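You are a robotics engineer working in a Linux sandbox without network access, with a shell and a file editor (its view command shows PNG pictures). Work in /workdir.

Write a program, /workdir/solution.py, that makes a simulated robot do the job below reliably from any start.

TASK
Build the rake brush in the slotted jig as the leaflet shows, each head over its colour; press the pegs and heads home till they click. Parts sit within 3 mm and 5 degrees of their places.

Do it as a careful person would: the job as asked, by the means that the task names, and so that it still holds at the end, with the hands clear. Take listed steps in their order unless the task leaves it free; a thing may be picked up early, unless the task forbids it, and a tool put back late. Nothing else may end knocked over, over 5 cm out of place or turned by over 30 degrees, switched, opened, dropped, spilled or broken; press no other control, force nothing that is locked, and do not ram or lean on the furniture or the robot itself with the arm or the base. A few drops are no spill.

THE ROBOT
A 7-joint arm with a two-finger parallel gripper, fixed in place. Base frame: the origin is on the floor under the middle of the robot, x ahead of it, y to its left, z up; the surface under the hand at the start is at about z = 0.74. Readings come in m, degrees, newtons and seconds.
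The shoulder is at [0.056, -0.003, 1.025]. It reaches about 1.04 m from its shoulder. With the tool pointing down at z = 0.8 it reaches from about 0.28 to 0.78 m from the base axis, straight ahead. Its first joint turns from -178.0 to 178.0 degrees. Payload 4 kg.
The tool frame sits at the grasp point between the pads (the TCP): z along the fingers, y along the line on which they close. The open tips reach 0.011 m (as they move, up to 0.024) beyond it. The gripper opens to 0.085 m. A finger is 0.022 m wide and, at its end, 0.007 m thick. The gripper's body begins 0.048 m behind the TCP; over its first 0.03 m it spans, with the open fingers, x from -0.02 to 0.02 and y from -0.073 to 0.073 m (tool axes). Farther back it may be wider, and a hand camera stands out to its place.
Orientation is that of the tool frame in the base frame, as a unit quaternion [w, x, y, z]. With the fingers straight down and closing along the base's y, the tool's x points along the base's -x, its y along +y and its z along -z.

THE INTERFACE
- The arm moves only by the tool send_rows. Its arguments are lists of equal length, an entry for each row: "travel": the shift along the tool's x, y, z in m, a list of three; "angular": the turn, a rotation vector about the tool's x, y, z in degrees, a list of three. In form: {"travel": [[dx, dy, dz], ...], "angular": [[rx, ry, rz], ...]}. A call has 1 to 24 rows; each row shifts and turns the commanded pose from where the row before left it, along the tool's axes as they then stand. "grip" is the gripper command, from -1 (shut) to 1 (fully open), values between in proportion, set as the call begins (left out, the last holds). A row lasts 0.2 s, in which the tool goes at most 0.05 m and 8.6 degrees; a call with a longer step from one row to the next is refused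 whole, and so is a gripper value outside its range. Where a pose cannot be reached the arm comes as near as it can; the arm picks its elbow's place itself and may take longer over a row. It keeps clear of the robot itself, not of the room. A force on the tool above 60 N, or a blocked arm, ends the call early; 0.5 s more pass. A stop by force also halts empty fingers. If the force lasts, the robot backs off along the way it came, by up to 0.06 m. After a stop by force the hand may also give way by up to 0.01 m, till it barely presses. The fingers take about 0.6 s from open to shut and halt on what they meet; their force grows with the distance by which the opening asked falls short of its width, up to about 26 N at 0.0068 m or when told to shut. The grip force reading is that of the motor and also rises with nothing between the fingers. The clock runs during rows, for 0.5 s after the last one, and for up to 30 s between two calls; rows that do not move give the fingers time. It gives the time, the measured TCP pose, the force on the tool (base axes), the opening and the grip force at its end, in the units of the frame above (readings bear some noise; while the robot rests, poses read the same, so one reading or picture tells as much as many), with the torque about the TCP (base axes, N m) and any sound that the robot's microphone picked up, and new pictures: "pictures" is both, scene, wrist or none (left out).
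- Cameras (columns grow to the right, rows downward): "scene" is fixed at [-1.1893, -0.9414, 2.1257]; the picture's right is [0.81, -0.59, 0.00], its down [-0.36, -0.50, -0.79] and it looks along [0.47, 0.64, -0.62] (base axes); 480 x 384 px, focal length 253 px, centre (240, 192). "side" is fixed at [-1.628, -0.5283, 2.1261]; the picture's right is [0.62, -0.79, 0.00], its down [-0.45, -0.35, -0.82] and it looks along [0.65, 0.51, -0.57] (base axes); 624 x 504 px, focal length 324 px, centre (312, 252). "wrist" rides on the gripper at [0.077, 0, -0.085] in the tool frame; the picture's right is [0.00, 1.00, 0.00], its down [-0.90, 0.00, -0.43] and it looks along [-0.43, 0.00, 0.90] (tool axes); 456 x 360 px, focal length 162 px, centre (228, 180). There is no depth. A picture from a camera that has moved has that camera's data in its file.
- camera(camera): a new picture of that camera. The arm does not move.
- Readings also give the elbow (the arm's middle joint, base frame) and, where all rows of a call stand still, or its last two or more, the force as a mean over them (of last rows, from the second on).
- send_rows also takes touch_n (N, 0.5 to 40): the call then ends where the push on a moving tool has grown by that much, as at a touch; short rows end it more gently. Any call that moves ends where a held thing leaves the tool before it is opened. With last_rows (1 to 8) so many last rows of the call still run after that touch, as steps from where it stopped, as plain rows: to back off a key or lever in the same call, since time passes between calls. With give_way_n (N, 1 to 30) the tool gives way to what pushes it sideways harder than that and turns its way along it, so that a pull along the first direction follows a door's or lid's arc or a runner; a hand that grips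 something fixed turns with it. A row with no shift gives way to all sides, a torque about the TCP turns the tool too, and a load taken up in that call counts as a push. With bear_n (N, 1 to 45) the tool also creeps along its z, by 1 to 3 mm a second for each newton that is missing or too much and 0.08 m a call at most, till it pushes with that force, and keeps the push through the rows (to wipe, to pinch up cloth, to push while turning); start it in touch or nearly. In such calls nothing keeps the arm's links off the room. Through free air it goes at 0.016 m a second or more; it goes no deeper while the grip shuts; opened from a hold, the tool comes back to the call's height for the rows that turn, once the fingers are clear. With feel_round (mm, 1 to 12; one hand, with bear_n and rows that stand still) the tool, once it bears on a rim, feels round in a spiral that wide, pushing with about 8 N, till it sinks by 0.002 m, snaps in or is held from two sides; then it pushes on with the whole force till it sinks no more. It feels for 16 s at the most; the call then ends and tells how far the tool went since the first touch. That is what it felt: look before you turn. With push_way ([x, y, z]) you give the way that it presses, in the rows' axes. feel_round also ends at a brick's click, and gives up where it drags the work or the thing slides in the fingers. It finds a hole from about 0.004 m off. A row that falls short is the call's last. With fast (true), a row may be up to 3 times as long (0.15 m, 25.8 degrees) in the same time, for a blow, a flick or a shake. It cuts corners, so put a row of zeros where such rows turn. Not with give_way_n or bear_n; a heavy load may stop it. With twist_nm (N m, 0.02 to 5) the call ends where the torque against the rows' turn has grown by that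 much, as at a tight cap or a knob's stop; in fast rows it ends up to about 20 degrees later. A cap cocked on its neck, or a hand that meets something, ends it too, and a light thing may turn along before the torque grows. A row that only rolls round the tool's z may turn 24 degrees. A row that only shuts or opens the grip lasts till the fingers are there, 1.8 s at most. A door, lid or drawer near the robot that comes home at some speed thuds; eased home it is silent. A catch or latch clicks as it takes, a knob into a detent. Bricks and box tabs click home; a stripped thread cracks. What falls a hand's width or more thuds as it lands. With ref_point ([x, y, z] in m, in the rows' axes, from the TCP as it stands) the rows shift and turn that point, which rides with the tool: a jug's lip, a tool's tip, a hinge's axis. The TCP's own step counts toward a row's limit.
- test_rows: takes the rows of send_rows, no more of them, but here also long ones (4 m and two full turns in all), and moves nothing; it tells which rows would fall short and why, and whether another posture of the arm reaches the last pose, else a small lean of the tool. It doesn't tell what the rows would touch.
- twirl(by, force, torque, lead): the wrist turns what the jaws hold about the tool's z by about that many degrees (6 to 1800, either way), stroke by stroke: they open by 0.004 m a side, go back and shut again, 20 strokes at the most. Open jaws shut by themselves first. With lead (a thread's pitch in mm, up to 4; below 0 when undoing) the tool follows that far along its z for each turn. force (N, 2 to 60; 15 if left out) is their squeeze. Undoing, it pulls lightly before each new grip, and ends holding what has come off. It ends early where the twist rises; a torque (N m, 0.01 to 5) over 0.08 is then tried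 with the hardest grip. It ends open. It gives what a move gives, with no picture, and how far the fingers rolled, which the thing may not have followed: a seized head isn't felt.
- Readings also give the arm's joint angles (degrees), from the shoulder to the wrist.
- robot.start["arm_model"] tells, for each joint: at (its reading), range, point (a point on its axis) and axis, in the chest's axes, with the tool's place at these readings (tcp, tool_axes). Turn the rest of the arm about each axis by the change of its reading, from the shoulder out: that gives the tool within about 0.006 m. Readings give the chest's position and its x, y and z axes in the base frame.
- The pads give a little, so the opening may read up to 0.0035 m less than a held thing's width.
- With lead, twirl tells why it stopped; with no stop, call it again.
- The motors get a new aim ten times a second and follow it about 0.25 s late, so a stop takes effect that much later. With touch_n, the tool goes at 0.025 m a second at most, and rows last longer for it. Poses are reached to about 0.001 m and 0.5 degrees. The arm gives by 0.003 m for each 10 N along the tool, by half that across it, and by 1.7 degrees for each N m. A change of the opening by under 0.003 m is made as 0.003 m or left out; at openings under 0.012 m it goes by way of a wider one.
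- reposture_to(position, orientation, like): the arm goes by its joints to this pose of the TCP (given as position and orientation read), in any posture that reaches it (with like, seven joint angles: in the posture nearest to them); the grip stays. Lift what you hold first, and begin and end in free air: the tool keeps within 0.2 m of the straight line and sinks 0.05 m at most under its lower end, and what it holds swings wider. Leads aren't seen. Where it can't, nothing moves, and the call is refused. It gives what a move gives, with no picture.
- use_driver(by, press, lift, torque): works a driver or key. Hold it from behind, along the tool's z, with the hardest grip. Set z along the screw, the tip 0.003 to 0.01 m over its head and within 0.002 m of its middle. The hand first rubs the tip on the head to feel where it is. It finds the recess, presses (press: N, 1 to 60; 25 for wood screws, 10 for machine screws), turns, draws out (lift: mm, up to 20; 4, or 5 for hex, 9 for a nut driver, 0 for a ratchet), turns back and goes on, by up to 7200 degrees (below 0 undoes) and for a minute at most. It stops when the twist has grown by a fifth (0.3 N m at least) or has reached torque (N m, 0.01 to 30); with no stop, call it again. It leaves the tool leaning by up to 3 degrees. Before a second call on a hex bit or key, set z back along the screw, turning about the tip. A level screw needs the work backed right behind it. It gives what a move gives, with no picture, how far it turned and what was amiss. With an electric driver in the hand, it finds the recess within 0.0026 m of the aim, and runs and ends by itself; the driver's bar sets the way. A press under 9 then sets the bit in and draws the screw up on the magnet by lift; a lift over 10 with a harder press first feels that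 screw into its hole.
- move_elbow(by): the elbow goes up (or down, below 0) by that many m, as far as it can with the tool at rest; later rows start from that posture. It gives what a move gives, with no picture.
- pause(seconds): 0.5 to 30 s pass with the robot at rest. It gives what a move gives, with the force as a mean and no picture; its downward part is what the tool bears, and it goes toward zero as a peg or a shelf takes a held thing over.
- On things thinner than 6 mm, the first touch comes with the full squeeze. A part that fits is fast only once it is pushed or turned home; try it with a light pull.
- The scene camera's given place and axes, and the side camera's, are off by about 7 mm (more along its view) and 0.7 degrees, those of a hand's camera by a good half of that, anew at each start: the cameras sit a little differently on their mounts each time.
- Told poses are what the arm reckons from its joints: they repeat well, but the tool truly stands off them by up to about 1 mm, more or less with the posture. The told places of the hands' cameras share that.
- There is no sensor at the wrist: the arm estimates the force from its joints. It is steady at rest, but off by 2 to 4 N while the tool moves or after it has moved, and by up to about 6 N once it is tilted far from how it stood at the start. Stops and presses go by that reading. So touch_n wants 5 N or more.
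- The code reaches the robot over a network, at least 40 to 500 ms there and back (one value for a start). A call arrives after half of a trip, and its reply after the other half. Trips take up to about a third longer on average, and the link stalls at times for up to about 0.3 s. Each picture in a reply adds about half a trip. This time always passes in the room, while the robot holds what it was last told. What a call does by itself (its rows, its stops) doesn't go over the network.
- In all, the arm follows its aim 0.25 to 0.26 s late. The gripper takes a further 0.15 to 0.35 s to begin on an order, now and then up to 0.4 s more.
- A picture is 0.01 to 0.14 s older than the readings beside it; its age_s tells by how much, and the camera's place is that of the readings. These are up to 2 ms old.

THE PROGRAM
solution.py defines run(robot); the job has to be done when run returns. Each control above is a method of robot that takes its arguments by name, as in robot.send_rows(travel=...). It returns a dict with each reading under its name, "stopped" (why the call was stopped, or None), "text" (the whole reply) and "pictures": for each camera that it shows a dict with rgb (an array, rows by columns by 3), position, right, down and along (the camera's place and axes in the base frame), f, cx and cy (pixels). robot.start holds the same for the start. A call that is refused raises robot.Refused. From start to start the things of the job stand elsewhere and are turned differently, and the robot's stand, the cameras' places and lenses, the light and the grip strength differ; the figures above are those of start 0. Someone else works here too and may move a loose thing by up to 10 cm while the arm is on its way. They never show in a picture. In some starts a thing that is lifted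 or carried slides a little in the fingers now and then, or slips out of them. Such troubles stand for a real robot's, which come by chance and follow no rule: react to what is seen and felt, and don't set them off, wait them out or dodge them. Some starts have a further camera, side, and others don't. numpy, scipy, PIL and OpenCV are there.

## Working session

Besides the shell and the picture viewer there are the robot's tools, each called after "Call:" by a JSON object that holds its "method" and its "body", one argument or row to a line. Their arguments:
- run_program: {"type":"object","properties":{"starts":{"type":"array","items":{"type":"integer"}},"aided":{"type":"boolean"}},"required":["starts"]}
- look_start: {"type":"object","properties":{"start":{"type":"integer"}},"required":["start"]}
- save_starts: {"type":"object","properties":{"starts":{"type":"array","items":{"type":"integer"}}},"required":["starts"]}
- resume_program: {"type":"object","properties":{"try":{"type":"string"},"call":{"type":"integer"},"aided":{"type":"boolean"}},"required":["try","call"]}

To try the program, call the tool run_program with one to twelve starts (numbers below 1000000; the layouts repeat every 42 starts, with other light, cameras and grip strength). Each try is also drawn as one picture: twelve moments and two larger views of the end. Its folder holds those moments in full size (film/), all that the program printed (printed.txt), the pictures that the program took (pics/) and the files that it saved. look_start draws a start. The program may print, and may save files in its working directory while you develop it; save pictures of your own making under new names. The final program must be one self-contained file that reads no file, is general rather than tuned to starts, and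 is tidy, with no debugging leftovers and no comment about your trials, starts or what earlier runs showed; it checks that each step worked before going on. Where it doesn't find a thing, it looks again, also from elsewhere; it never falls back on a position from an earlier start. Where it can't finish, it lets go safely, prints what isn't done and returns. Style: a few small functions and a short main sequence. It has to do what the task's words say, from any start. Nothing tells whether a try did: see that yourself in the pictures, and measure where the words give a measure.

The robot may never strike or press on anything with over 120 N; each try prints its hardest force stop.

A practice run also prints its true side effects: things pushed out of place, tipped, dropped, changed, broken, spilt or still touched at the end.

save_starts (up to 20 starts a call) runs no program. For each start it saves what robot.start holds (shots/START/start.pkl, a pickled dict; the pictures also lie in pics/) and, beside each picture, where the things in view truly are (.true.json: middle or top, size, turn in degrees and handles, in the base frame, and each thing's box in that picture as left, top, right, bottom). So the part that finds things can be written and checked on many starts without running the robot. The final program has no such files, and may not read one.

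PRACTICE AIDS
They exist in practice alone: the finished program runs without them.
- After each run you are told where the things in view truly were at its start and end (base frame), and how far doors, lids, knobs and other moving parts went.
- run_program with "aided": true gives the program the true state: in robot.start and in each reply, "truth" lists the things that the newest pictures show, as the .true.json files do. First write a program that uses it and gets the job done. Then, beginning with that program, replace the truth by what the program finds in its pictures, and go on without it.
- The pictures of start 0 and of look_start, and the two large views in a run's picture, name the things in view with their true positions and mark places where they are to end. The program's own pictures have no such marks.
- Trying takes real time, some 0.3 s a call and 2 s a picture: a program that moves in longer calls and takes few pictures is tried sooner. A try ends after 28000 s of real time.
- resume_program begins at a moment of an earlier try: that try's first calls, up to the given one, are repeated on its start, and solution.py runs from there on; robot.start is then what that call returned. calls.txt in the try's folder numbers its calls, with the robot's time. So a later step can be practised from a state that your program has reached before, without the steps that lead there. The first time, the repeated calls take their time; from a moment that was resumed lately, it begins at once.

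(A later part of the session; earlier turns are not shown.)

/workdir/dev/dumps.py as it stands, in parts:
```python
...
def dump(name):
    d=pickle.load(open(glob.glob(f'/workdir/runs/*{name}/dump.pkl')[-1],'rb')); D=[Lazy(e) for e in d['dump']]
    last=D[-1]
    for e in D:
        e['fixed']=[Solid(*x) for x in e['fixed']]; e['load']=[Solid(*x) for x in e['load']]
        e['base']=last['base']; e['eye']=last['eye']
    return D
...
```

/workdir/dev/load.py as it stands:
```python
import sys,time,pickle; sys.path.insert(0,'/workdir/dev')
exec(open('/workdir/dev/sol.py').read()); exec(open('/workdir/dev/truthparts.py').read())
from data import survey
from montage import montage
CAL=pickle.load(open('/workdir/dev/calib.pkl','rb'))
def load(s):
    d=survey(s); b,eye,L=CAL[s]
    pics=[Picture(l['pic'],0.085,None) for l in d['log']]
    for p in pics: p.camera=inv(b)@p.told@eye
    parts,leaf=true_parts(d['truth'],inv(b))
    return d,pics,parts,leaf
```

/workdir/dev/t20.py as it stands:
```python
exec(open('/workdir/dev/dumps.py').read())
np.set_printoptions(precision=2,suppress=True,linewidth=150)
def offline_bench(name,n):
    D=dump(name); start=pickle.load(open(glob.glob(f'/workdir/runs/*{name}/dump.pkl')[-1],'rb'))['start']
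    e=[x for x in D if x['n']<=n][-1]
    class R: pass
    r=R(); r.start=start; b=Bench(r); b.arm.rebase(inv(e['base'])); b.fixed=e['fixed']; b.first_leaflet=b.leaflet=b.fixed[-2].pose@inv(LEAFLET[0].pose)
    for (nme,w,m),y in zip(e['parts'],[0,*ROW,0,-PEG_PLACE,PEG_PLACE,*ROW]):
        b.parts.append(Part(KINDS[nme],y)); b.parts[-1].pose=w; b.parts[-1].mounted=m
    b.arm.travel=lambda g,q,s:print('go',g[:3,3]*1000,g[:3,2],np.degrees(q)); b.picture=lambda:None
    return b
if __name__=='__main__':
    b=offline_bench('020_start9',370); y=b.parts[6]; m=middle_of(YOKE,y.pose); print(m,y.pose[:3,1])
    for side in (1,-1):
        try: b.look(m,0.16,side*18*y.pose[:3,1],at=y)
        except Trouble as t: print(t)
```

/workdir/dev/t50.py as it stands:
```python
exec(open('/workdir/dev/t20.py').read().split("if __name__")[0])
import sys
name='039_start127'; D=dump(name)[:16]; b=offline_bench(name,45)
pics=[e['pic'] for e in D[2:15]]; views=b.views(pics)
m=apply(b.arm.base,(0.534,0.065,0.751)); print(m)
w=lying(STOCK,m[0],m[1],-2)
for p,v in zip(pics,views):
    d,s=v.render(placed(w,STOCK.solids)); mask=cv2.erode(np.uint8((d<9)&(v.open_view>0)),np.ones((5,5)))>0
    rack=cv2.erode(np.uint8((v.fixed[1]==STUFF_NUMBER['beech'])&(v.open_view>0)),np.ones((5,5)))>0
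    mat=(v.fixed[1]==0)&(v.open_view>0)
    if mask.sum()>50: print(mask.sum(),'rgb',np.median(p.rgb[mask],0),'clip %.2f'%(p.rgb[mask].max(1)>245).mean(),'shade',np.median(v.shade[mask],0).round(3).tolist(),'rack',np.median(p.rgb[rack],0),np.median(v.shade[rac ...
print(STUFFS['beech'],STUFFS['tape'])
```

```bash
cd /workdir/dev; cat src/50_plan*
```

```text
# ---------------------------------------------------------------- choosing grasps

class Part:
    """A part of the brush, with its pose as last known (None: not found) and the pose meant for it."""

    def __init__(self, kind, place=0.0, rack=None):
        self.kind, self.home = kind, pose(p=(0, place, kind.home))
        self.pose = self.rack = rack
        self.racked, self.mounted, self.seated = rack is not None, False, False
        self.attempts, self.parked = 0, False

    def solids(self):
        return [] if self.pose is None else placed(self.pose, self.kind.solids)


# A hold is the part's pose in the tool frame once the fingers have shut; a gape is their opening before that.
Grasps = namedtuple("Grasps", "tools holds costs width")
Plan = namedtuple("Plan", "cost width gape hold pick pick_posture goal put_posture")
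HOVER, LOOSE = 0.035, 0.009


def length_of(part):
    """The level direction in which a lying part is longest."""
    return unit(part.pose[:3, 1 if part.kind in (STOCK, YOKE) else 2] * (1, 1, 0))


def spins(kind, step):
    """The turns about its own axis after which a part looks the same."""
    return pose(turn(Z, np.arange(0, 360, 180 if kind in (STOCK, YOKE) else step)))


def tools_at(R, middle, bite, width):
    """Tool poses whose tips reach by "bite" beyond a middle, as far as the mat lets them; and that bite."""
    overhang = 0.011 * np.abs(R[:, 2, 0]) + (width / 2 + 0.011) * np.abs(R[:, 2, 1]) + 0.0018
    deepest = (middle[:, 2] - floor_under(middle) - overhang) / np.maximum(-R[:, 2, 2], 0.1)
    bite = np.minimum(bite, deepest - 0.3 * (0.012 - bite))
    return pose(R, middle + (bite - tip_reach(width))[:, None] * R[:, :, 2]), bite


def side_grasps(kind, where, least_bite=-1):
    """Grasps across a part's length."""
    low, high = kind.grippable
    frames = where @ spins(kind, 15) @ (pose(np.array([Z, X, Y]).T, 0.0085 * Z) if kind is YOKE else np.eye(4))
    places = np.linspace(low, high, 1 + int((high - low) / (0.0149 if kind is YOKE else 0.0029)))
    frame, place, lean, bite, side = choices(range(len(frames)), places, np.arange(0, 151, 7.5),
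                                             (0.012, 0.007, 0.002), (0, 180))
    frames = frames[frame.astype(int)]
    R = frames[:, :3, :3] @ turn(Y, lean) @ DOWN @ turn(Z, side)
    tools, bite = tools_at(R, frames[:, :3, 3] + place[:, None] * frames[:, :3, 2], bite, kind.width)
    along, lean = np.arange(low, high, 0.001), np.radians(lean)[:, None]
    across, behind = (along - place[:, None]) * np.sin(lean), (along - place[:, None]) * np.cos(lean) + bite[:, None]
    on_pad = (np.abs(across) < 0.0105) & (behind > 0.0005) & (behind < 0.035)
    contact = on_pad.sum(1)
    lever = np.abs((on_pad * along).sum(1) / np.maximum(contact, 1) - kind.balance)
    shallow = np.maximum(0.006 - (behind * on_pad).max(1), 0)
    slant = 2 * np.abs(R[:, 2, 1]) + 0.8 * (1 + R[:, 2, 2])
    costs = 0.06 * np.maximum(20 - contact, 0) + 25 * lever + 200 * shallow + slant
    usable = (R[:, 2, 2] < -0.4) & (contact > 6) & (bite > least_bite)
    return Grasps(tools[usable], inv(tools[usable]) @ where, costs[usable], kind.width)


def end_grasps(kind, where):
    """Grasps from end to end, for a round part that lies too close to something for one across it."""
    spin, aside, bite, side = choices(np.arange(0, 360, 7.5), np.arange(-3, 4) * 0.003, (0.012, 0.005), (0, 180))
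    R = where[:3, :3] @ turn(Z, spin) @ turn(X, 90) @ turn(Z, side)
    tools, bite = tools_at(R, middle_of(kind, where) + aside[:, None] * R[:, :, 0], bite, kind.length)
    costs = 2.5 + 80 * np.abs(aside) - 60 * bite + 1 + R[:, 2, 2]
    usable = (R[:, 2, 2] < -0.6) & (bite > 0.001) & (kind not in (STOCK, YOKE))
    return Grasps(tools[usable], inv(tools[usable]) @ where, costs[usable], kind.length)


def askew(grasps, count=8000):
    """Some of these grasps made askew and off centre, leaving it to the fingers to draw the part straight."""
    chosen = RANDOM.permutation(np.resize(np.arange(len(grasps.costs)), count * bool(len(grasps.costs))))
    skew, off = RANDOM.uniform(-1, 1, (2, len(chosen)))
    tips = grasps.tools[chosen] @ pose(p=tip_reach(grasps.width) * Z)
    tools = (pose(turn(Z, 30 * skew) @ tips[:, :3, :3], tips[:, :3, 3])
             @ pose(p=np.outer(0.006 * off, Y) - tip_reach(grasps.width) * Z))
    costs = grasps.costs[chosen] + 0.5 + 2 * skew ** 2 + 0.5 * off ** 2
    return Grasps(tools, grasps.holds[chosen], costs, grasps.width)


def rough_grasps(kind, where):
    """All the grasps that will do for moving a part to a better spot."""
    anywhere = kind._replace(grippable=(0.001, 0.065)) if kind is CANE else kind
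    grasps = [side_grasps(anywhere, where), end_grasps(kind, where)]
    if kind is PEG:
        shank = side_grasps(kind._replace(width=0.0055, grippable=(0.001, 0.024)), where, least_bite=0.002)
        grasps.append(shank._replace(costs=shank.costs + 1.5))
    return grasps + [askew(g) for g in grasps if kind not in (STOCK, YOKE)]


def above_the_mat(solids):
    return [s for s in solids if s.stuff not in ("mat", "tape")]


def tightness(stacks, balls, solids):
    """A cost for passing close to things at any of these stacks of poses; infinite for no room."""
    gaps = np.full(len(stacks[0]), 0.005)
    for poses in stacks:
        free = gaps > 0.0006
        if free.any():
            gaps[free] = np.minimum(gaps[free], clearance(poses[free], balls, solids, 0.005))
    return np.where(gaps > 0.0006, 4 * np.exp(-np.abs(gaps) / 0.001), np.inf)


def room_for(tools, opening, solids, own=()):
    """The tightness for the hand at these poses and above them; "own" are the solids between the fingers."""
    balls, things = hand_balls(opening), above_the_mat(solids)
    cost = np.where(clearance(tools, balls, [MAT], 0.004) > 0.0006, 0, np.inf)
    for heights, obstacles in (((0, 0.015, 0.04, 0.08, 0.13), things), ((0, 0.006, 0.015), own)):
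        free = np.isfinite(cost)
        cost[free] += tightness([raised(tools[free], h) for h in heights], balls, obstacles)
    return cost


def plan_move(arm, own, grasps, goals, solids, limit):
    """The best way, under that limit of cost, to take a part with the solids "own" to one of the goals; or None."""
    steep = -grasps.holds[:, 2, :3] @ goals[:, 2, :3].T
    stretch = arm.kinematics.stretch(raised(grasps.tools, HOVER / 2))
    costs = np.where(steep > 0.35, (grasps.costs + stretch)[:, None] + 1.5 * (1 - steep), np.inf)
    gapes = np.clip(grasps.width + np.array([0.017, 0.026, 0.011, 0.006]), 0.0125, FULL_OPENING)
    order = np.argsort(costs.min(1))
    best = None
    for batch in np.array_split(order, 1 + len(order) // 200):
        if not len(batch) or costs[batch[0]].min() + 0.8 > limit:
            break
        shut = room_for(grasps.tools[batch], grasps.width, solids)
        tight = np.maximum([room_for(grasps.tools[batch], gape, solids, own) for gape in gapes], shut)
        cost = costs[batch] + tight.min(0)[:, None]
        i, j = np.nonzero(cost < limit)
        puts = goals[j] @ inv(grasps.holds[batch[i]])
        tight_put = np.maximum(room_for(puts, grasps.width, solids), room_for(puts, grasps.width + LOOSE, solids))
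        cost = cost[i, j] + tight_put + arm.kinematics.stretch(puts)
        chosen = [k for k in np.argsort(cost)[:30] if cost[k] < limit]
        if not chosen:
            continue
        gape, i, j = gapes[tight.argmin(0)[i[chosen]]], batch[i[chosen]], j[chosen]
        q_pick, pick_strain = arm.kinematics.postures(raised(grasps.tools[i], HOVER / 2), arm.q)
        q_put, put_strain = arm.kinematics.postures(raised(puts[chosen], HOVER / 2), q_pick, calm=0.5)
        cost = cost[chosen] + pick_strain + put_strain
        k = cost.argmin()
        if cost[k] < limit:
            limit = cost[k]
            best = Plan(limit, grasps.width, gape[k], grasps.holds[i[k]], grasps.tools[i[k]], q_pick[k],
                        goals[j[k]], q_put[k])
    return best


def plan_mounting(arm, part, where, solids, limit):
    kind = part.kind
    goals = raised(part.home, kind.release - kind.home) @ spins(kind, 30 if kind is PEG else 90)
    return plan_move(arm, placed(where, kind.solids), side_grasps(kind, where), goals, solids, limit)


def free_spots(arm, part, solids):
    """Free spots on the mat from which the part can well be mounted, the best first."""
    kind = part.kind
    places = choices((-0.15, -0.12, -0.09), np.arange(-0.27, 0.28, 0.03), (0, 90, 270)).T
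    spots = np.array([lying(kind, *place) for place in places])
    gaps = clearance(spots, balls_in(kind.solids), above_the_mat(solids), 0.04)
    middles = np.array([middle_of(kind, spot) for spot in spots])
    appeal = (100 * gaps - 2 * norm(middles - middle_of(kind, part.pose), axis=1) - 2 * np.abs(middles[:, 1])
              - 10 * np.abs(middles[:, 0] + 0.12))
    for limit in (4.5, 7):
        for i in np.argsort(-appeal)[:12]:
            if gaps[i] > 0.01 and plan_mounting(arm, part, spots[i], solids, limit):
                yield spots[i]


def plan_parking(arm, part, solids, later=()):
    """A move to a free spot from which the part can well be mounted, also once the "later" solids stand."""
    best = None
    for spot in islice(free_spots(arm, part, [*solids, *later]), 1):
        for grasps in rough_grasps(part.kind, part.pose):
            goals = raised(spot, 0.0005) @ spins(part.kind, 15)
            best = plan_move(arm, part.solids(), grasps, goals, solids, best.cost if best else 14) or best
    return best


def pushed(middle, contacts, slides):
    """The motions of a part after each quarter of the way, as it follows points on it that are pushed along."""
    motions, step = [pose(p=0 * slides)], slides / 4
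    for k in range(4):
        point = contacts + k * step
        lever = (point - motions[-1][:, :3] @ [*middle, 1]) * (1, 1, 0)
        twist = np.cross(lever, step) / (0.07 ** 2 + np.sum(lever ** 2, 1, keepdims=True))
        motions.append(pose(Rotation.from_rotvec(twist).as_matrix(), point + step) @ pose(p=-point) @ motions[-1])
    return motions[1:]


def remoteness(arm, part, motions):
    """How much too far out the wrist would be, for a hand that leans along the part after these motions."""
    wrists = middle_of(part.kind, part.pose) + np.outer(np.linspace(-0.25, 0.25, 9), length_of(part))
    reach = wrists @ motions[:, :2, :3].transpose(0, 2, 1) + motions[:, None, :2, 3] - arm.kinematics.points[1, :2]
    return np.maximum(norm(reach, axis=2).min(1) - 0.67, 0)


def rate_shoves(arm, part, solids, heading, length, aside, gap, lean_x, lean_y, spin):
    """For these strokes of the shut fingers: their first poses, their shifts, their costs and which have room."""
    things, hand = above_the_mat(solids), hand_balls(0)
    balls, middle = balls_in(part.solids()), middle_of(part.kind, part.pose)
    ways, across, lean = turn(Z, heading) @ X, turn(Z, heading) @ Y, np.c_[lean_x, lean_y, 0 * spin]
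    offsets = aside * (0.055 if part.kind is YOKE else 0.008)
    in_line = np.abs((balls[:, :3] - middle) @ across.T - offsets) < balls[:, 3:] + 0.009
    behind = np.max(np.where(in_line, (middle - balls[:, :3]) @ ways.T + balls[:, 3:], -1), 0)
    contacts = middle - behind[:, None] * ways + offsets[:, None] * across
    starts, strokes = contacts - gap[:, None] * ways, (length + gap - 0.008)[:, None] * ways
    tools, _ = tools_at(Rotation.from_rotvec(np.radians(lean)).as_matrix() @ turn(Z, spin) @ DOWN, starts, 0.012, 0)
    way_in = [tools @ pose(p=-back * Z) for back in (0, 0.02, 0.05, 0.08)]
    way_on = [shifted(tools, share * strokes) for share in (0.25, 0.5, 0.75, 1)]
    motions = pushed(middle, contacts, 0.9 * length[:, None] * ways)
    ends = motions[-1][:, :3] @ [*middle, 1]
    room = [clearance(raised(motion, 0.002), balls, things, 0.04) for motion in motions]
    gaps = [clearance(poses, hand, things, 0.002) for poses in way_in + way_on]
    gaps += [clearance(tools, hand, [MAT] + part.solids()) + 0.001, middle[2] - floor_under(starts),
             np.min(room, 0) + 0.005, ends[:, 0] - TABLE_EDGE - 0.05, behind + 0.1]
    gaps += [arm.kinematics.spare(poses) - 0.014 for poses in (tools, way_on[-1])]
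    lack = np.maximum(0.002 - np.array(gaps), 0)
    gain = 60 * room[-1] + 25 * length + 20 * np.minimum(norm(ends, axis=1), 0.22) - ways[:, 0]
    glancing = np.abs((ways @ length_of(part)) * (across @ length_of(part)))
    costs = (100 * remoteness(arm, part, motions[-1]) - gain + np.abs(aside) + 12 * glancing ** 2 + 50 * gap
             + norm(lean, axis=1) / 60 + 400 * (lack.max(0) + lack.mean(0)))
    return tools, strokes, costs, lack.max(0) < 0.0014


def plan_shove(arm, part, solids):
    """The shut fingers' first pose, its posture and the level stroke that push a part into the open; or None."""
    low, high = np.array([(-180, 0.025, -1, 0.008, -55, -55, -180), (540, 0.12, 1, 0.03, 55, 55, 540)])
    guesses, found = RANDOM.uniform(low, high, (2500, 7)), []
    for spread in (0.07, 0.06, 0.05, 0.04, 0.03, 0.02, 0.01):
        tools, strokes, costs, free = rate_shoves(arm, part, solids, *guesses.T)
        found += [(tools, strokes, np.where(free, costs, np.inf))]
        best = guesses[np.argsort(costs)[:60]]
        scatter = RANDOM.normal(0, spread, (12, 60, 7)) * (300, 0.4, 5, 0.06, 200, 200, 400)
        guesses = np.vstack([best, np.clip(best + scatter, low, high).reshape(-1, 7)])
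    tools, strokes, costs = map(np.concatenate, zip(*found))
    best = arm.kinematics.cheapest(tools, costs, arm.q)
    return best and (tools[best[0]], best[1], strokes[best[0]])


def plan_nudge(bench, part):
    """Like a shove, but it moves the leaflet back a little from a part at its foot, as far as is harmless."""
    foot, middle = bench.leaflet, apply(inv(bench.leaflet), middle_of(part.kind, part.pose))
    length = min(0.025, 0.035 - norm((foot - bench.first_leaflet)[:3, 3]))
    if length < 0.008 or middle[0] < -0.04 or abs(middle[1]) > 0.22:
        return None
    y, lean, spin = choices(np.arange(-0.19, 0.2, 0.02), (-10, 0, 10, 20), range(0, 360, 30))
    tips = foot @ pose(turn(Y, lean) @ turn(Z, spin) @ DOWN, np.outer(y, Y) + (-0.002, 0, 0.024))
    tools = tips @ pose(p=-tip_reach(0) * Z)
    stroke = (length + 0.004) * foot[:3, 0]
    costs = 15 * np.abs(y - 0.7 * middle[1]) + room_for(tools, 0, bench.solids())
    costs += room_for(shifted(tools, stroke), 0, FIXED + bench.others() + placed(shifted(foot, stroke), LEAFLET))
    best = bench.arm.kinematics.cheapest(tools, costs, bench.arm.q)
    return best and (tools[best[0]], best[1], stroke)
```

```bash
cd /workdir/dev; cat src/60_steps*; cat debug.py dumps.py
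```

```text
# ---------------------------------------------------------------- handling the parts

def pick(bench, part, plan, rough=False):
    """Takes the part as planned and lifts it; gives its pose in the tool frame."""
    arm = bench.arm
    part.attempts += 1
    arm.grip(plan.gape)
    arm.travel(raised(plan.pick, HOVER), plan.pick_posture, bench.solids())
    if arm.lower(plan.pick) > 0.003:
        raise Trouble(f"something is in the way at the {part.kind.name}")
    arm.grip(0)
    part.racked = False
    if not (0.003 < arm.opening < plan.width + 0.009 if rough else abs(arm.opening + 0.001 - plan.width) < 0.0035):
        arm.grip(plan.gape)
        raise Trouble(f"the fingers missed the {part.kind.name}")
    off = inv(arm.tool) @ plan.pick
    hold = nudged([off[0, 3], 0, off[2, 3], 0, off[0, 2], 0]) @ plan.hold
    arm.load, bench.held = placed(hold, part.kind.solids), (part, plan)
    arm.line(raised(arm.aim, HOVER))
    return hold


def let_go(bench):
    """Eases the push, opens the fingers and draws them back."""
    arm = bench.arm
    arm.line(arm.tool)
    arm.load, bench.held = [], None
    arm.grip(max(arm.opening + LOOSE, 0.015))
    arm.line(arm.aim @ pose(p=-0.04 * Z))
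    arm.line(raised(arm.aim, 0.04))


def lay_down(bench, put, posture):
    arm = bench.arm
    arm.travel(raised(put, HOVER), posture, bench.solids(bench.held[0]))
    arm.lower(put)
    let_go(bench)


def shove(bench, start, posture, stroke):
    """Pushes something along the mat with the shut finger tips."""
    arm, back = bench.arm, pose(p=-0.08 * Z)
    arm.grip(0)
    arm.travel(start @ back, posture, bench.solids())
    if arm.lower(start) < 0.003:
        arm.line(shifted(start, stroke), step=0.003, touch_n=12)
        arm.line(raised(start, 0.002))
    arm.line(start @ back)
    arm.grip(FULL_OPENING)


def push(arm, floor, most, steady=0.0):
    """Presses down in small steps till a click, the floor's height or that force; tells whether something resists.

    With "steady" above 0 it works against the arm's drifting aside.
    """
    clicks, idle, start, force = arm.clicks, arm.reading["contact_force"][2], arm.tool[:3, 3], 0
    while arm.clicks == clicks and force < most and arm.tool[2, 3] > floor and arm.aim[2, 3] > floor - 0.025:
        step = steady * (start - arm.tool[:3, 3]) * (1, 1, 0) - 0.002 * Z
        force = arm.line(shifted(arm.aim, step), step=0.0015)["contact_force"][2] - idle
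    return arm.tool[2, 3] - arm.aim[2, 3] > 0.002


def spiral(pitch, radius):
    """Level shifts along a spiral, about one pitch apart."""
    radii = pitch * np.sqrt(np.arange(np.pi * (radius / pitch) ** 2) / np.pi)
    return radii[:, None] * (turn(Z, 360 * radii / pitch) @ X)


def enter(arm, put, kind):
    """Lowers the tool toward "put", where the held part is to be let go; tells whether it went into its hole.

    On the rim it feels round for the hole, so lightly that the part doesn't turn in the fingers. The brush has play
    and follows a sliding push, so at each spot the tool also lifts off and comes down anew.
    """
    def aim_at(shift, rise):
        arm.line(shifted(put, shift + (arm.tool[2, 3] + rise - put[2, 3]) * Z))
        return arm.tool[2, 3] < level - 0.0011

    arm.lower(raised(put, kind.entry - kind.release + 0.006))
    shifts = [shift for shift in spiral(0.0019, 0.0075) if abs(shift @ put[:3, 1]) < 0.0036]
    tried, level = 0, arm.tool[2, 3]
    while arm.tool[2, 3] > put[2, 3] + kind.inside - kind.release:
        if tried == len(shifts):
            return False
        sank = aim_at(shifts[tried], -0.003)
        if tried and not sank:
            aim_at(shifts[tried], 0.002)
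            sank = aim_at(shifts[tried], -0.005)
        if sank and tried:
            put = shifted(put, (arm.tool - put)[:3, 3] * (1, 1, 0))
        if sank or not tried:
            level = arm.tool[2, 3]
        tried = 0 if sank else tried + 1
    arm.lower(put, step=0.003)
    return True


def caught(arm):
    """Whether the held part is fast on the brush: lifted a little, it then can't be moved aside."""
    start = arm.tool
    lifted = raised(start, 0.016)
    arm.line(lifted)
    fast = bool(arm.line(lifted @ pose(p=0.014 * Y), touch_n=8)["stopped"])
    arm.line(lifted)
    if fast:
        arm.lower(start)
    return fast


def insert(bench, part, plan):
    """Brings the part over its place and lowers it in, as far as it goes while it is held."""
    arm, kind, clicks = bench.arm, part.kind, bench.arm.clicks
    put = plan.goal @ inv(pick(bench, part, plan))
    arm.travel(raised(put, kind.entry - kind.release + 0.02), plan.put_posture, bench.solids(part))
    is_in = enter(arm, put, kind)
    if is_in and kind in HEADS:  # A head that stays high sits askew, and would only jam under a push.
        is_in = arm.tool[2, 3] < put[2, 3] + 0.0075 and push(arm, put[2, 3] - 0.004, 20)
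        is_in = arm.clicks > clicks or is_in and caught(arm)
    elif is_in and kind is not STOCK:
        is_in = push(arm, put[2, 3] - 0.004, 8) or arm.clicks > clicks
    if not is_in:
        raise Trouble(f"the {kind.name} didn't go in")
    part.seated = arm.clicks > clicks or kind in (CANE, YOKE) and arm.tool[2, 3] < put[2, 3] + 0.003
    part.pose, part.mounted = part.home, True
    let_go(bench)


def press_home(bench, part):
    """Presses on the part's top with the shut finger tips, till it clicks or stands firm at the right height."""
    arm, kind, clicks = bench.arm, part.kind, bench.arm.clicks
    slant, side, spin = choices((0, 15, 30), range(0, 360, 90), (90, 270))
    R = turn(Z, side) @ turn(Y, slant) @ turn(Z, spin - side) @ DOWN
    arm.grip(0)
    left = []
    for y in (-PEG_PLACE, PEG_PLACE) if kind is YOKE else (0,):
        top = apply(part.home, (0, y, kind.length))
        goals = pose(R, top) @ pose(p=-tip_reach(0) * Z)
        tight = room_for(raised(goals, 0.007), 0, bench.solids(part))
        bench.go(raised(goals, 0.06), slant / 10 + side % 180 / 90 + tight)
        goal = pose(arm.aim[:3, :3], top) @ pose(p=-tip_reach(0) * Z)
        arm.lower(goal, 6)
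        firm = push(arm, goal[2, 3] - 0.005, 30 if kind in (PEG, *HEADS) else 8, steady=0.6)
        left.append(arm.tool[2, 3] - goal[2, 3] - np.abs(arm.tool[2, :2]) @ (0.0065, 0.007) if firm else -1)
        arm.line(raised(arm.tool, 0.05))
    part.seated = arm.clicks > clicks or np.abs(left).max() < 0.003
    if not part.seated and max(left) < 0:
        part.pose, part.mounted = None, False
        raise Lost(f"the {kind.name} isn't in its place")
    if not part.seated:
        raise Trouble(f"the {kind.name} doesn't go home")


def get_clear(bench):
    """Puts back whatever the fingers hold, and lifts and opens them."""
    arm = bench.arm
    if arm.opening < 0.003:
        arm.load, bench.held = [], None
    arm.line(raised(arm.tool, 0.06 if bench.held else 0.03))
    if bench.held:
        plan = bench.held[1]
        lay_down(bench, plan.pick, plan.pick_posture)
    arm.grip(FULL_OPENING)


# ---------------------------------------------------------------- the job

def built_before(bench, part):
    """The solids that the brush will have gained by this part's turn."""
    earlier = bench.parts[:bench.parts.index(part)]
    return [s for other in earlier if not other.mounted for s in placed(other.home, other.kind.solids)]


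def neighbours(bench, part, reach):
    """The loose parts that come within that reach of this one, or of the space just over it; the nearest first."""
    balls, lifts = balls_in(part.solids()), pose(p=np.outer((0.006, 0.015, 0.03), Z))
    gaps = {other: clearance(lifts, balls, other.solids(), 1.0).min() for other in bench.loose() if other is not part}
    return sorted((other for other in gaps if gaps[other] < reach), key=gaps.get)


def lying_on(bench, part):
    return [other for other in neighbours(bench, part, -0.001)
            if middle_of(other.kind, other.pose)[2] > middle_of(part.kind, part.pose)[2] + 0.004]


def awkward(bench, part):
    """Whether the part had better be laid down afresh before it is mounted."""
    tipped = part.kind is PEG and part.pose[2, 2] > 0.1 and not part.parked
    return not part.racked and (tipped or part.attempts > 1 or lying_on(bench, part) or propped(part.kind, part.pose))


def make_room(bench, part):
    """Moves the part to a better spot or, failing that, one that lies on it or next to it; gives the one moved."""
    for other in lying_on(bench, part) or [part] + neighbours(bench, part, 0.05):
        if other is not part:
            locate(bench, other)
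        plan = other.attempts < 4 and plan_parking(bench.arm, other, bench.solids(other), built_before(bench, other))
        if plan:
            put = plan.goal @ inv(pick(bench, other, plan, rough=True))
            other.pose, other.attempts, other.parked = plan.goal, 0, True
            lay_down(bench, put, plan.put_posture)
            return other
    part.attempts = 0
    plan = plan_nudge(bench, part) or plan_shove(bench.arm, part, bench.solids(part))
    if not plan:
        raise Trouble(f"the fingers can't get at the {part.kind.name}")
    shove(bench, *plan)
    look_over(bench)
    return None


def clear_from_jig(bench, part):
    """Moves a part that the growing brush would shut in; tells whether that is settled."""
    if part.pose is None or norm(middle_of(part.kind, part.pose)[:2] / (0.16, 0.19)) > 1:
        return True
    if plan_mounting(bench.arm, part, part.pose, bench.solids(part) + built_before(bench, part), 5):
        return True
    locate(bench, part)
    return make_room(bench, part) is part


def mount(bench, part):
    """Puts the part in its place, or does a step toward that; tells whether it is in."""
    if not part.mounted and not part.racked:
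        try:
            locate(bench, part)
        except Lost:  # It may have fallen into its place; pressing there will tell.
            part.pose, part.mounted = part.home, True
    if not part.mounted:
        plan = not awkward(bench, part) and plan_mounting(bench.arm, part, part.pose, bench.solids(part), 7)
        if not plan:
            make_room(bench, part)
            return False
        insert(bench, part, plan)
    if not part.seated:
        press_home(bench, part)
    return True


def persist(step, bench, part, tries):
    """Repeats a step till it is done, with a fresh look over the mat after any trouble; tells whether it is."""
    upset = False
    while tries > 0:
        tries -= 1
        try:
            get_clear(bench)
            if upset:
                look_over(bench)
            upset = False
            if step(bench, part):
                return True
        except (Trouble, bench.arm.robot.Refused) as trouble:
            print(f"Trying again: {trouble}.")
            upset, tries = True, tries - 3 * isinstance(trouble, Lost)
    return False


def build(bench):
    return all(part.seated or persist(mount, bench, part, 16) for part in bench.parts)


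def withdraw(bench, _):
    bench.go(pose(turn(Z, range(0, 360, 30)) @ DOWN, (-0.15, 0, 0.32)), 0)
    return True


def run(robot):
    bench = Bench(robot)
    try:
        pictures, heads = survey(bench)
    except Trouble as trouble:
        print(f"Nothing is built: {trouble}.")
        return
    bench.parts = ([Part(STOCK)] + [Part(CANE, y, hole) for y, hole in zip(ROW, CANE_HOLES)] + [Part(YOKE)]
                   + [Part(PEG, y) for y in (-PEG_PLACE, PEG_PLACE)] + [Part(kind, y) for kind, y in zip(heads, ROW)])
    find_parts(bench, pictures)
    for part in bench.loose()[1:]:
        persist(clear_from_jig, bench, part, 5)
    if build(bench) and bench.arm.pops:
        for part in bench.parts:
            part.seated = part.kind in (STOCK, CANE, YOKE)
        build(bench)
    persist(withdraw, bench, None, 2)
    undone = [part.kind.name for part in bench.parts if not part.seated]
    print(f"Not in place: {', '.join(undone)}." if undone else "The brush is built.")

# ======== DEBUG HOOKS (practice only)
import pickle, time, traceback
LOG=open('log.txt','w'); TRUTH={'all':[], 'last':[]}; DUMP=[]
def log(*a):
    print(*a,file=LOG,flush=True)
def mm(v,d=1): return np.round(np.array(v)*1000,d).tolist()
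def tname(kind): return {'stock':'brush stock','cane':'short cane','yoke':'brush yoke','peg':'locking peg'}.get(kind.name) or kind.name.replace(' head',' brush head')
def truth_err(arm,kind,where):
    L=[t for t in TRUTH['last'] if t['name']==tname(kind)]
    if not L or where is None: return 'no truth'
    m=middle_of(kind,where); t=min(L,key=lambda t:norm(apply(arm.base,t['centre'])-m))
    return 'true-est %s tilt %.0f/%.0f'%(mm(apply(arm.base,t['centre'])-m),t['tilt'],angle_between(where[:3,2],Z))
class Spy:
    def __init__(s,robot): s.r=robot; s.start=robot.start; s.Refused=robot.Refused; s.n=0; s.arm=None
    def __getattr__(s,name):
        def call(**k):
            try: r=getattr(s.r,name)(**k)
            except s.Refused as e: log('   REFUSED',name,str(e)[:150]); raise
            s.n+=1
            if r.get('truth'): TRUTH['last']=r['truth']
            base=s.arm.frame(np.radians(r['joint angles'])) if s.arm and 'joint angles' in r else np.eye(4)
            o={a:round(b,2) if isinstance(b,float) else b for a,b in k.items() if a not in('travel','angular','position','orientation','like','push_way','pictures')}
            extra={a:r[a] for a in r if a not in s.start and not a.startswith(('joints allow','mean','truth','stop')) and r[a]}
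            if 'position' in r: log('   #%d t%.0f'%(s.n,r['time']),name[:4],o or '',mm(apply(base,r['position'])),'w%.1f'%(r['width']*1000),np.round(base[:3,:3]@r['contact_force'],1).tolist(),(r['stopped'] or '').replace('the force on the tool changed by as much as was asked','TOUCH')[:90],extra or '')
            return r
        return call
def hook(name,before=None,after=None):
    f=globals()[name]
    def g(*a,**k):
        if before: before(*a,**k)
        t0=time.process_time()
        try: r=f(*a,**k)
        except Trouble as e:
            if not hasattr(e,'seen'): log('!!',name,e); e.seen=1
            raise
        if after: after(r,time.process_time()-t0,*a,**k)
        return r
    globals()[name]=g
_B=Bench.__init__
def _init(self,robot):
    global BENCH
    _B(self,robot); robot.arm=self.arm; BENCH=self
Bench.__init__=_init
_P=Bench.picture
def _pic(self):
    p=_P(self); r=self.arm.reading
    DUMP.append(dict(n=self.arm.robot.n,shot=r['pictures']['wrist'],opening=self.arm.opening,q=self.arm.q,offsets=self.arm.offsets,base=self.arm.base,eye=self.eye,tool=self.arm.tool,truth=r.get('truth'),load=[tuple(x) for x in self.arm.load],fixed=[tuple(x) for x in self.fixed],parts=[(x.kind.name,x.pose,x.mounted) for x in self.parts]))
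    return p
Bench.picture=_pic
def peek(tag,kind,where):
    if BENCH.arm.robot.start.get('truth') is not None:
        BENCH.picture(); DUMP[-1].update(tag=tag,kind=kind.name,where=where); log('  ',tag,kind.name,truth_err(BENCH.arm,kind,where))
hook('guess_bench',after=lambda r,t,*a:log('guess',round(r[0],2),mm(r[1][:3,3]),'%.1fs'%t))
hook('calibrate',after=lambda r,t,*a:log('calib',round(r[3],2),np.degrees(r[2]).round(2),mm(r[0][:3,3]),'yaw %.2f'%np.degrees(np.arctan2(r[0][1,0],r[0][0,0])),mm(r[1][:3,3]),'%.1fs'%t))
hook('find_leaflet',after=lambda r,t,*a:log('leaflet',mm(r[:3,3])))
hook('read_label',after=lambda r,t,*a:log('label',[k.name for k in r]))
hook('find',after=lambda r,t,kind,*a:log('  find',kind.name,round(r[1],2),mm(middle_of(kind,r[0]),0),'%.1fs'%t))
hook('locate',after=lambda r,t,b,p:log('  located',p.kind.name,mm(middle_of(p.kind,p.pose),0),truth_err(b.arm,p.kind,p.pose),'%.1fs'%t))
hook('fit_lying',after=lambda r,t,kind,*a:log('    fit',kind.name,round(r[1],2),mm(middle_of(kind,r[0]),0)))
hook('mount',before=lambda b,p:log('== mount',p.kind.name),after=lambda r,t,b,p:r and peek('mounted',p.kind,p.home))
hook("pick",before=lambda b,p,pl,**k:log('  pick cost %.1f w%.0f/%.0f'%(pl.cost,pl.width*1000,pl.gape*1000),mm(pl.pick[:3,3],0),'z',pl.pick[:3,2].round(2),'goal',mm(pl.goal[:3,3],0),'put z',(pl.goal@inv(pl.hold))[:3,2].round(2)),after=lambda r,t,b,p,pl,**k:peek('held',p.kind,b.arm.tool@r))
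hook('make_room',before=lambda b,p:log('== make room for',p.kind.name),after=lambda r,t,b,p:EVENTS.append(r.kind.name[:4] if r else 'SHOVE'))
hook('let_go',before=lambda b:b.held and peek('before release',b.held[0].kind,b.arm.tool@b.arm.load[0].pose@inv(b.held[0].kind.solids[0].pose)))
_L=Arm.lower
def _lower(self,goal,*a,**k):
    b=BENCH
    if b.held and not getattr(b,'hovered',None) is b.held:
        b.hovered=b.held; peek('hover',b.held[0].kind,self.tool@self.load[0].pose@inv(b.held[0].kind.solids[0].pose))
    return _L(self,goal,*a,**k)
Arm.lower=_lower
hook('press_home',before=lambda b,p:log('  press',p.kind.name))
hook('plan_parking',after=lambda r,t,*a:log('  plan_parking',bool(r),'%.1fs'%t))
EVENTS=[]
_run=run
def run(robot):
    spy=Spy(robot)
    try: _run(spy)
    except Exception as e: log(traceback.format_exc()); print('EXC',repr(e)[:200])
    print('calls',spy.n,'t %.0f'%BENCH.arm.reading['time'],'mounted',sum(p.mounted for p in BENCH.parts),'clicks',BENCH.arm.clicks,'parked',*EVENTS,'cpu %.0f'%time.process_time())
    for e in DUMP: e['frame']=BENCH.arm.frame(e['q'])
    pickle.dump(dict(dump=DUMP,start={k:v for k,v in robot.start.items() if k not in('pictures',)}),open('dump.pkl','wb'))
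def _ent(r,t,arm,put,rim):
    n=arm.robot.n-ENT[-1]; log('  enter',r,'calls',n,'off',mm((arm.tool-put)[:3,3]))
    if n>10: EVENTS.append('[%s %d %s]'%(BENCH.held[0].kind.name[:4],n,mm((arm.tool-put)[:2,3],0)))
hook('enter',before=lambda *a:ENT.append(BENCH.arm.robot.n),after=_ent)
ENT=[]
exec(open('/workdir/dev/load.py').read())
import glob
class Lazy(dict):
    def __missing__(e,k):
        if k!='pic': raise KeyError(k)
        p=Picture(e['shot'],e['opening'],e.get('q')); p.camera=e.get('frame',e['base'])@p.told@e['eye']; e['pic']=p; return p
def dump(name):
    d=pickle.load(open(glob.glob(f'/workdir/runs/*{name}/dump.pkl')[-1],'rb')); D=[Lazy(e) for e in d['dump']]
    last=D[-1]
    for e in D:
        e['fixed']=[Solid(*x) for x in e['fixed']]; e['load']=[Solid(*x) for x in e['load']]
        e['base']=last['base']; e['eye']=last['eye']
    return D
def bgr(p): return p.rgb[...,::-1].astype('u1').copy()
KINDS={k.name:k for k in [STOCK,CANE,YOKE,PEG]+HEADS}
def tname(kind): return {'stock':'brush stock','cane':'short cane','yoke':'brush yoke','peg':'locking peg'}.get(kind.name) or kind.name.replace(' head',' brush head')
def true_of(e):
    k=KINDS[e['kind']]; L=[t for t in e['truth'] if t['name']==tname(k)]; m=middle_of(k,e['where'])
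    if not L: return None
    t=min(L,key=lambda t:norm(apply(e['base'],t['centre'])-m)); d=apply(e['base'],t['centre'])-m
    return (d,t) if norm(d)<0.03 else None
```

```bash
cd /workdir/dev; timeout 300 python t50.py; cat > t52.py <<'E'
exec(open('/workdir/dev/t20.py').read().split("if __name__")[0])
D=dump('039_start127')[:16]
ims=[e['shot']['rgb'][...,::-1] for e in D[2:11]]
cv2.imwrite('/tmp/b127.png',np.vstack([np.hstack(ims[i:i+3]) for i in (0,3,6)]))
E
timeout 200 python t52.py; ls ../shots | wc -l; cat t51.py
```

```text
[-0.14  0.16  0.01]
3055 rgb [254.35 237.5  171.04] clip 0.97 shade [0.3070000112056732, 0.27799999713897705, 0.1469999998807907] rack [253.18 206.13 143.4 ] [0.28999999165534973, 0.4350000023841858, 0.10300000011920929] mat [178.02 165.3  158.56]
2904 rgb [254.19 218.92 153.83] clip 0.95 shade [0.3089999854564667, 0.3720000088214874, 0.11999999731779099] rack [238.03 185.96 131.88] [0.2540000081062317, 0.4580000042915344, 0.08100000023841858] mat [160.97 149.35 143.82]
3521 rgb [253.94 218.68 154.35] clip 0.78 shade [0.2759999930858612, 0.3720000088214874, 0.11500000208616257] rack [229.92 183.12 131.29] [0.2720000147819519, 0.460999995470047, 0.07599999755620956] mat [156.82 145.71 141.01]
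303 rgb [192.36 144.13  95.21] clip 0.30 shade [0.07999999821186066, 0.4749999940395355, 0.07400000095367432] rack [199.97 159.25 112.53] [0.24400000274181366, 0.4650000035762787, 0.07199999690055847] mat [144.59 132.37 127.9 ]
486 rgb [253.78 221.84 157.63] clip 0.83 shade [0.21799999475479126, 0.3319999873638153, 0.13099999725818634] rack [237.6  190.58 137.32] [0.23800000548362732, 0.43299999833106995, 0.07400000095367432] mat [155.58 144.92 141.27]
1710 rgb [253.88 227.91 162.76] clip 0.89 shade [0.328000009059906, 0.3199999928474426, 0.13199999928474426] rack [236.   188.9  135.54] [0.2590000033378601, 0.44600000977516174, 0.07999999821186066] mat [160.39 148.44 142.51]
991 rgb [254.25 236.15 168.77] clip 0.92 shade [0.2290000021457672, 0.2770000100135803, 0.1459999978542328] rack [252.81 210.46 149.96] [0.25, 0.4009999930858612, 0.10899999737739563] mat [162.08 150.74 144.98]
6034 rgb [254.33 222.23 154.05] clip 1.00 shade [0.3050000071525574, 0.35100001096725464, 0.1340000033378601] rack [251.17 197.73 139.74] [0.4740000069141388, 0.4749999940395355, 0.0820000022649765] mat [159.27 147.7  142.64]
350 rgb [194.27 156.12 100.8 ] clip 0.38 shade [-0.06800000369548798, 0.4320000112056732, 0.09799999743700027] rack [239.93 192.37 138.83] [0.24699999392032623, 0.4339999854564667, 0.07000000029802322] mat [168.95 157.54 151.85]
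1068 rgb [253.49 217.52 154.87] clip 0.77 shade [0.27399998903274536, 0.3630000054836273, 0.11100000143051147] rack [212.4  170.   120.55] [0.24400000274181366, 0.47999998927116394, 0.07800000160932541] mat [141.34 132.59 130.46]
1168 rgb [253.64 227.54 164.92] clip 0.76 shade [0.3070000112056732, 0.3179999887943268, 0.125] rack [246.33 192.66 131.87] [0.25099998712539673, 0.4659999907016754, 0.09300000220537186] mat [156.44 147.83 145.49]
5261 rgb [253.15 215.58 148.79] clip 0.64 shade [0.32600000500679016, 0.41100001335144043, 0.11699999868869781] rack [216.75 173.67 124.77] [0.2590000033378601, 0.46399998664855957, 0.07900000363588333] mat [156.47 144.38 139.48]
(0.2, 0.47, 0.07, 0.22, 0.08, 0.016) (0.38, 0.33, 0.09, 0.1, 0.08, 0.022)
140
import glob,json,pickle,numpy as np,cv2,os
from PIL import Image
rows=[]
def measure(s,rgb,cam,truth):
    st=[t for t in truth if t['name']=='brush stock']
    if not st: return
    c=np.array(st[0].get('centre') or st[0].get('middle'))
    def px(p):
        d=np.array(p)-cam['position']; return np.stack([d@cam['right'],d@cam['down']],-1)/(d@cam['along'])[...,None]*cam['f']+(cam['cx'],cam['cy'])
    u,v=px(c+(0,0,0.011)).round().astype(int)
    if not(20<u<436 and 20<v<340): return
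    w=rgb[max(v-22,0):v+22,max(u-30,0):u+30].reshape(-1,3).astype(float); warm=np.log((w[:,0]+8)/(w[:,2]+8))
    k=np.median(warm); mat=w[(warm<k+0.04)&(warm>k-0.08)&(w.sum(1)>150)]; sto=w[(warm>np.percentile(warm,20)+0.2)&(w[:,1]>np.median(mat[:,1]))]
    if len(sto)<50: sto=w[(warm>np.percentile(warm,20)+0.2)]
    g=cv2.cvtColor(rgb,cv2.COLOR_RGB2GRAY).astype('f4'); noise=np.median(np.abs(g-cv2.GaussianBlur(g,(0,0),1)))
    sharp=np.percentile(np.abs(cv2.Laplacian(cv2.GaussianBlur(g,(0,0),0.5),-1)),99)/g.mean()
    rows.append((s,np.median(mat,0),np.median(sto,0),(sto[:,0]>247).mean(),noise,sharp,rgb.mean((0,1))))
for d in glob.glob('/workdir/shots/*'):
    s=int(os.path.basename(d)); st=pickle.load(open(d+'/start.pkl','rb')); cam={k:np.array(v) for k,v in st['pictures']['wrist'].items()}
    t=json.load(open(d+'/pics/000_wrist.true.json')); t=t if isinstance(t,list) else t.get('things',t)
    measure(s,cam['rgb'],cam,t)
cam=json.load(open('/workdir/runs/039_start127/pics/000_wrist.json')); cam={k:np.array(v) for k,v in cam.items()}
measure(127,np.array(Image.open('/workdir/runs/039_start127/pics/000_wrist.png').convert('RGB')),cam,[dict(name='brush stock',centre=(0.534,0.065,0.751))])
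print(len(rows))
def show(title,key,n=6):
    print(title)
    for r in sorted(rows,key=key)[:n]: print('  ',r[0],'mat',r[1],'stock',r[2],'clip %.2f noise %.1f sharp %.2f'%r[3:6],r[6].round())
show('bright',lambda r:-r[1][0],14); show('dark',lambda r:r[1].sum()); show('warm',lambda r:r[1][2]/r[1][0]); show('cold',lambda r:-r[1][2]/r[1][0]); show('noisy',lambda r:-r[4]/r[1].sum(),5); show('blurred',lambda r:r[5],5)
show('green',lambda r:-r[1][1]**2/r[1][0]/r[1][2],3); show('magenta',lambda r:r[1][1]**2/r[1][0]/r[1][2],3)
print(np.percentile([r[1][0] for r in rows],[0,10,50,90,100]))
```

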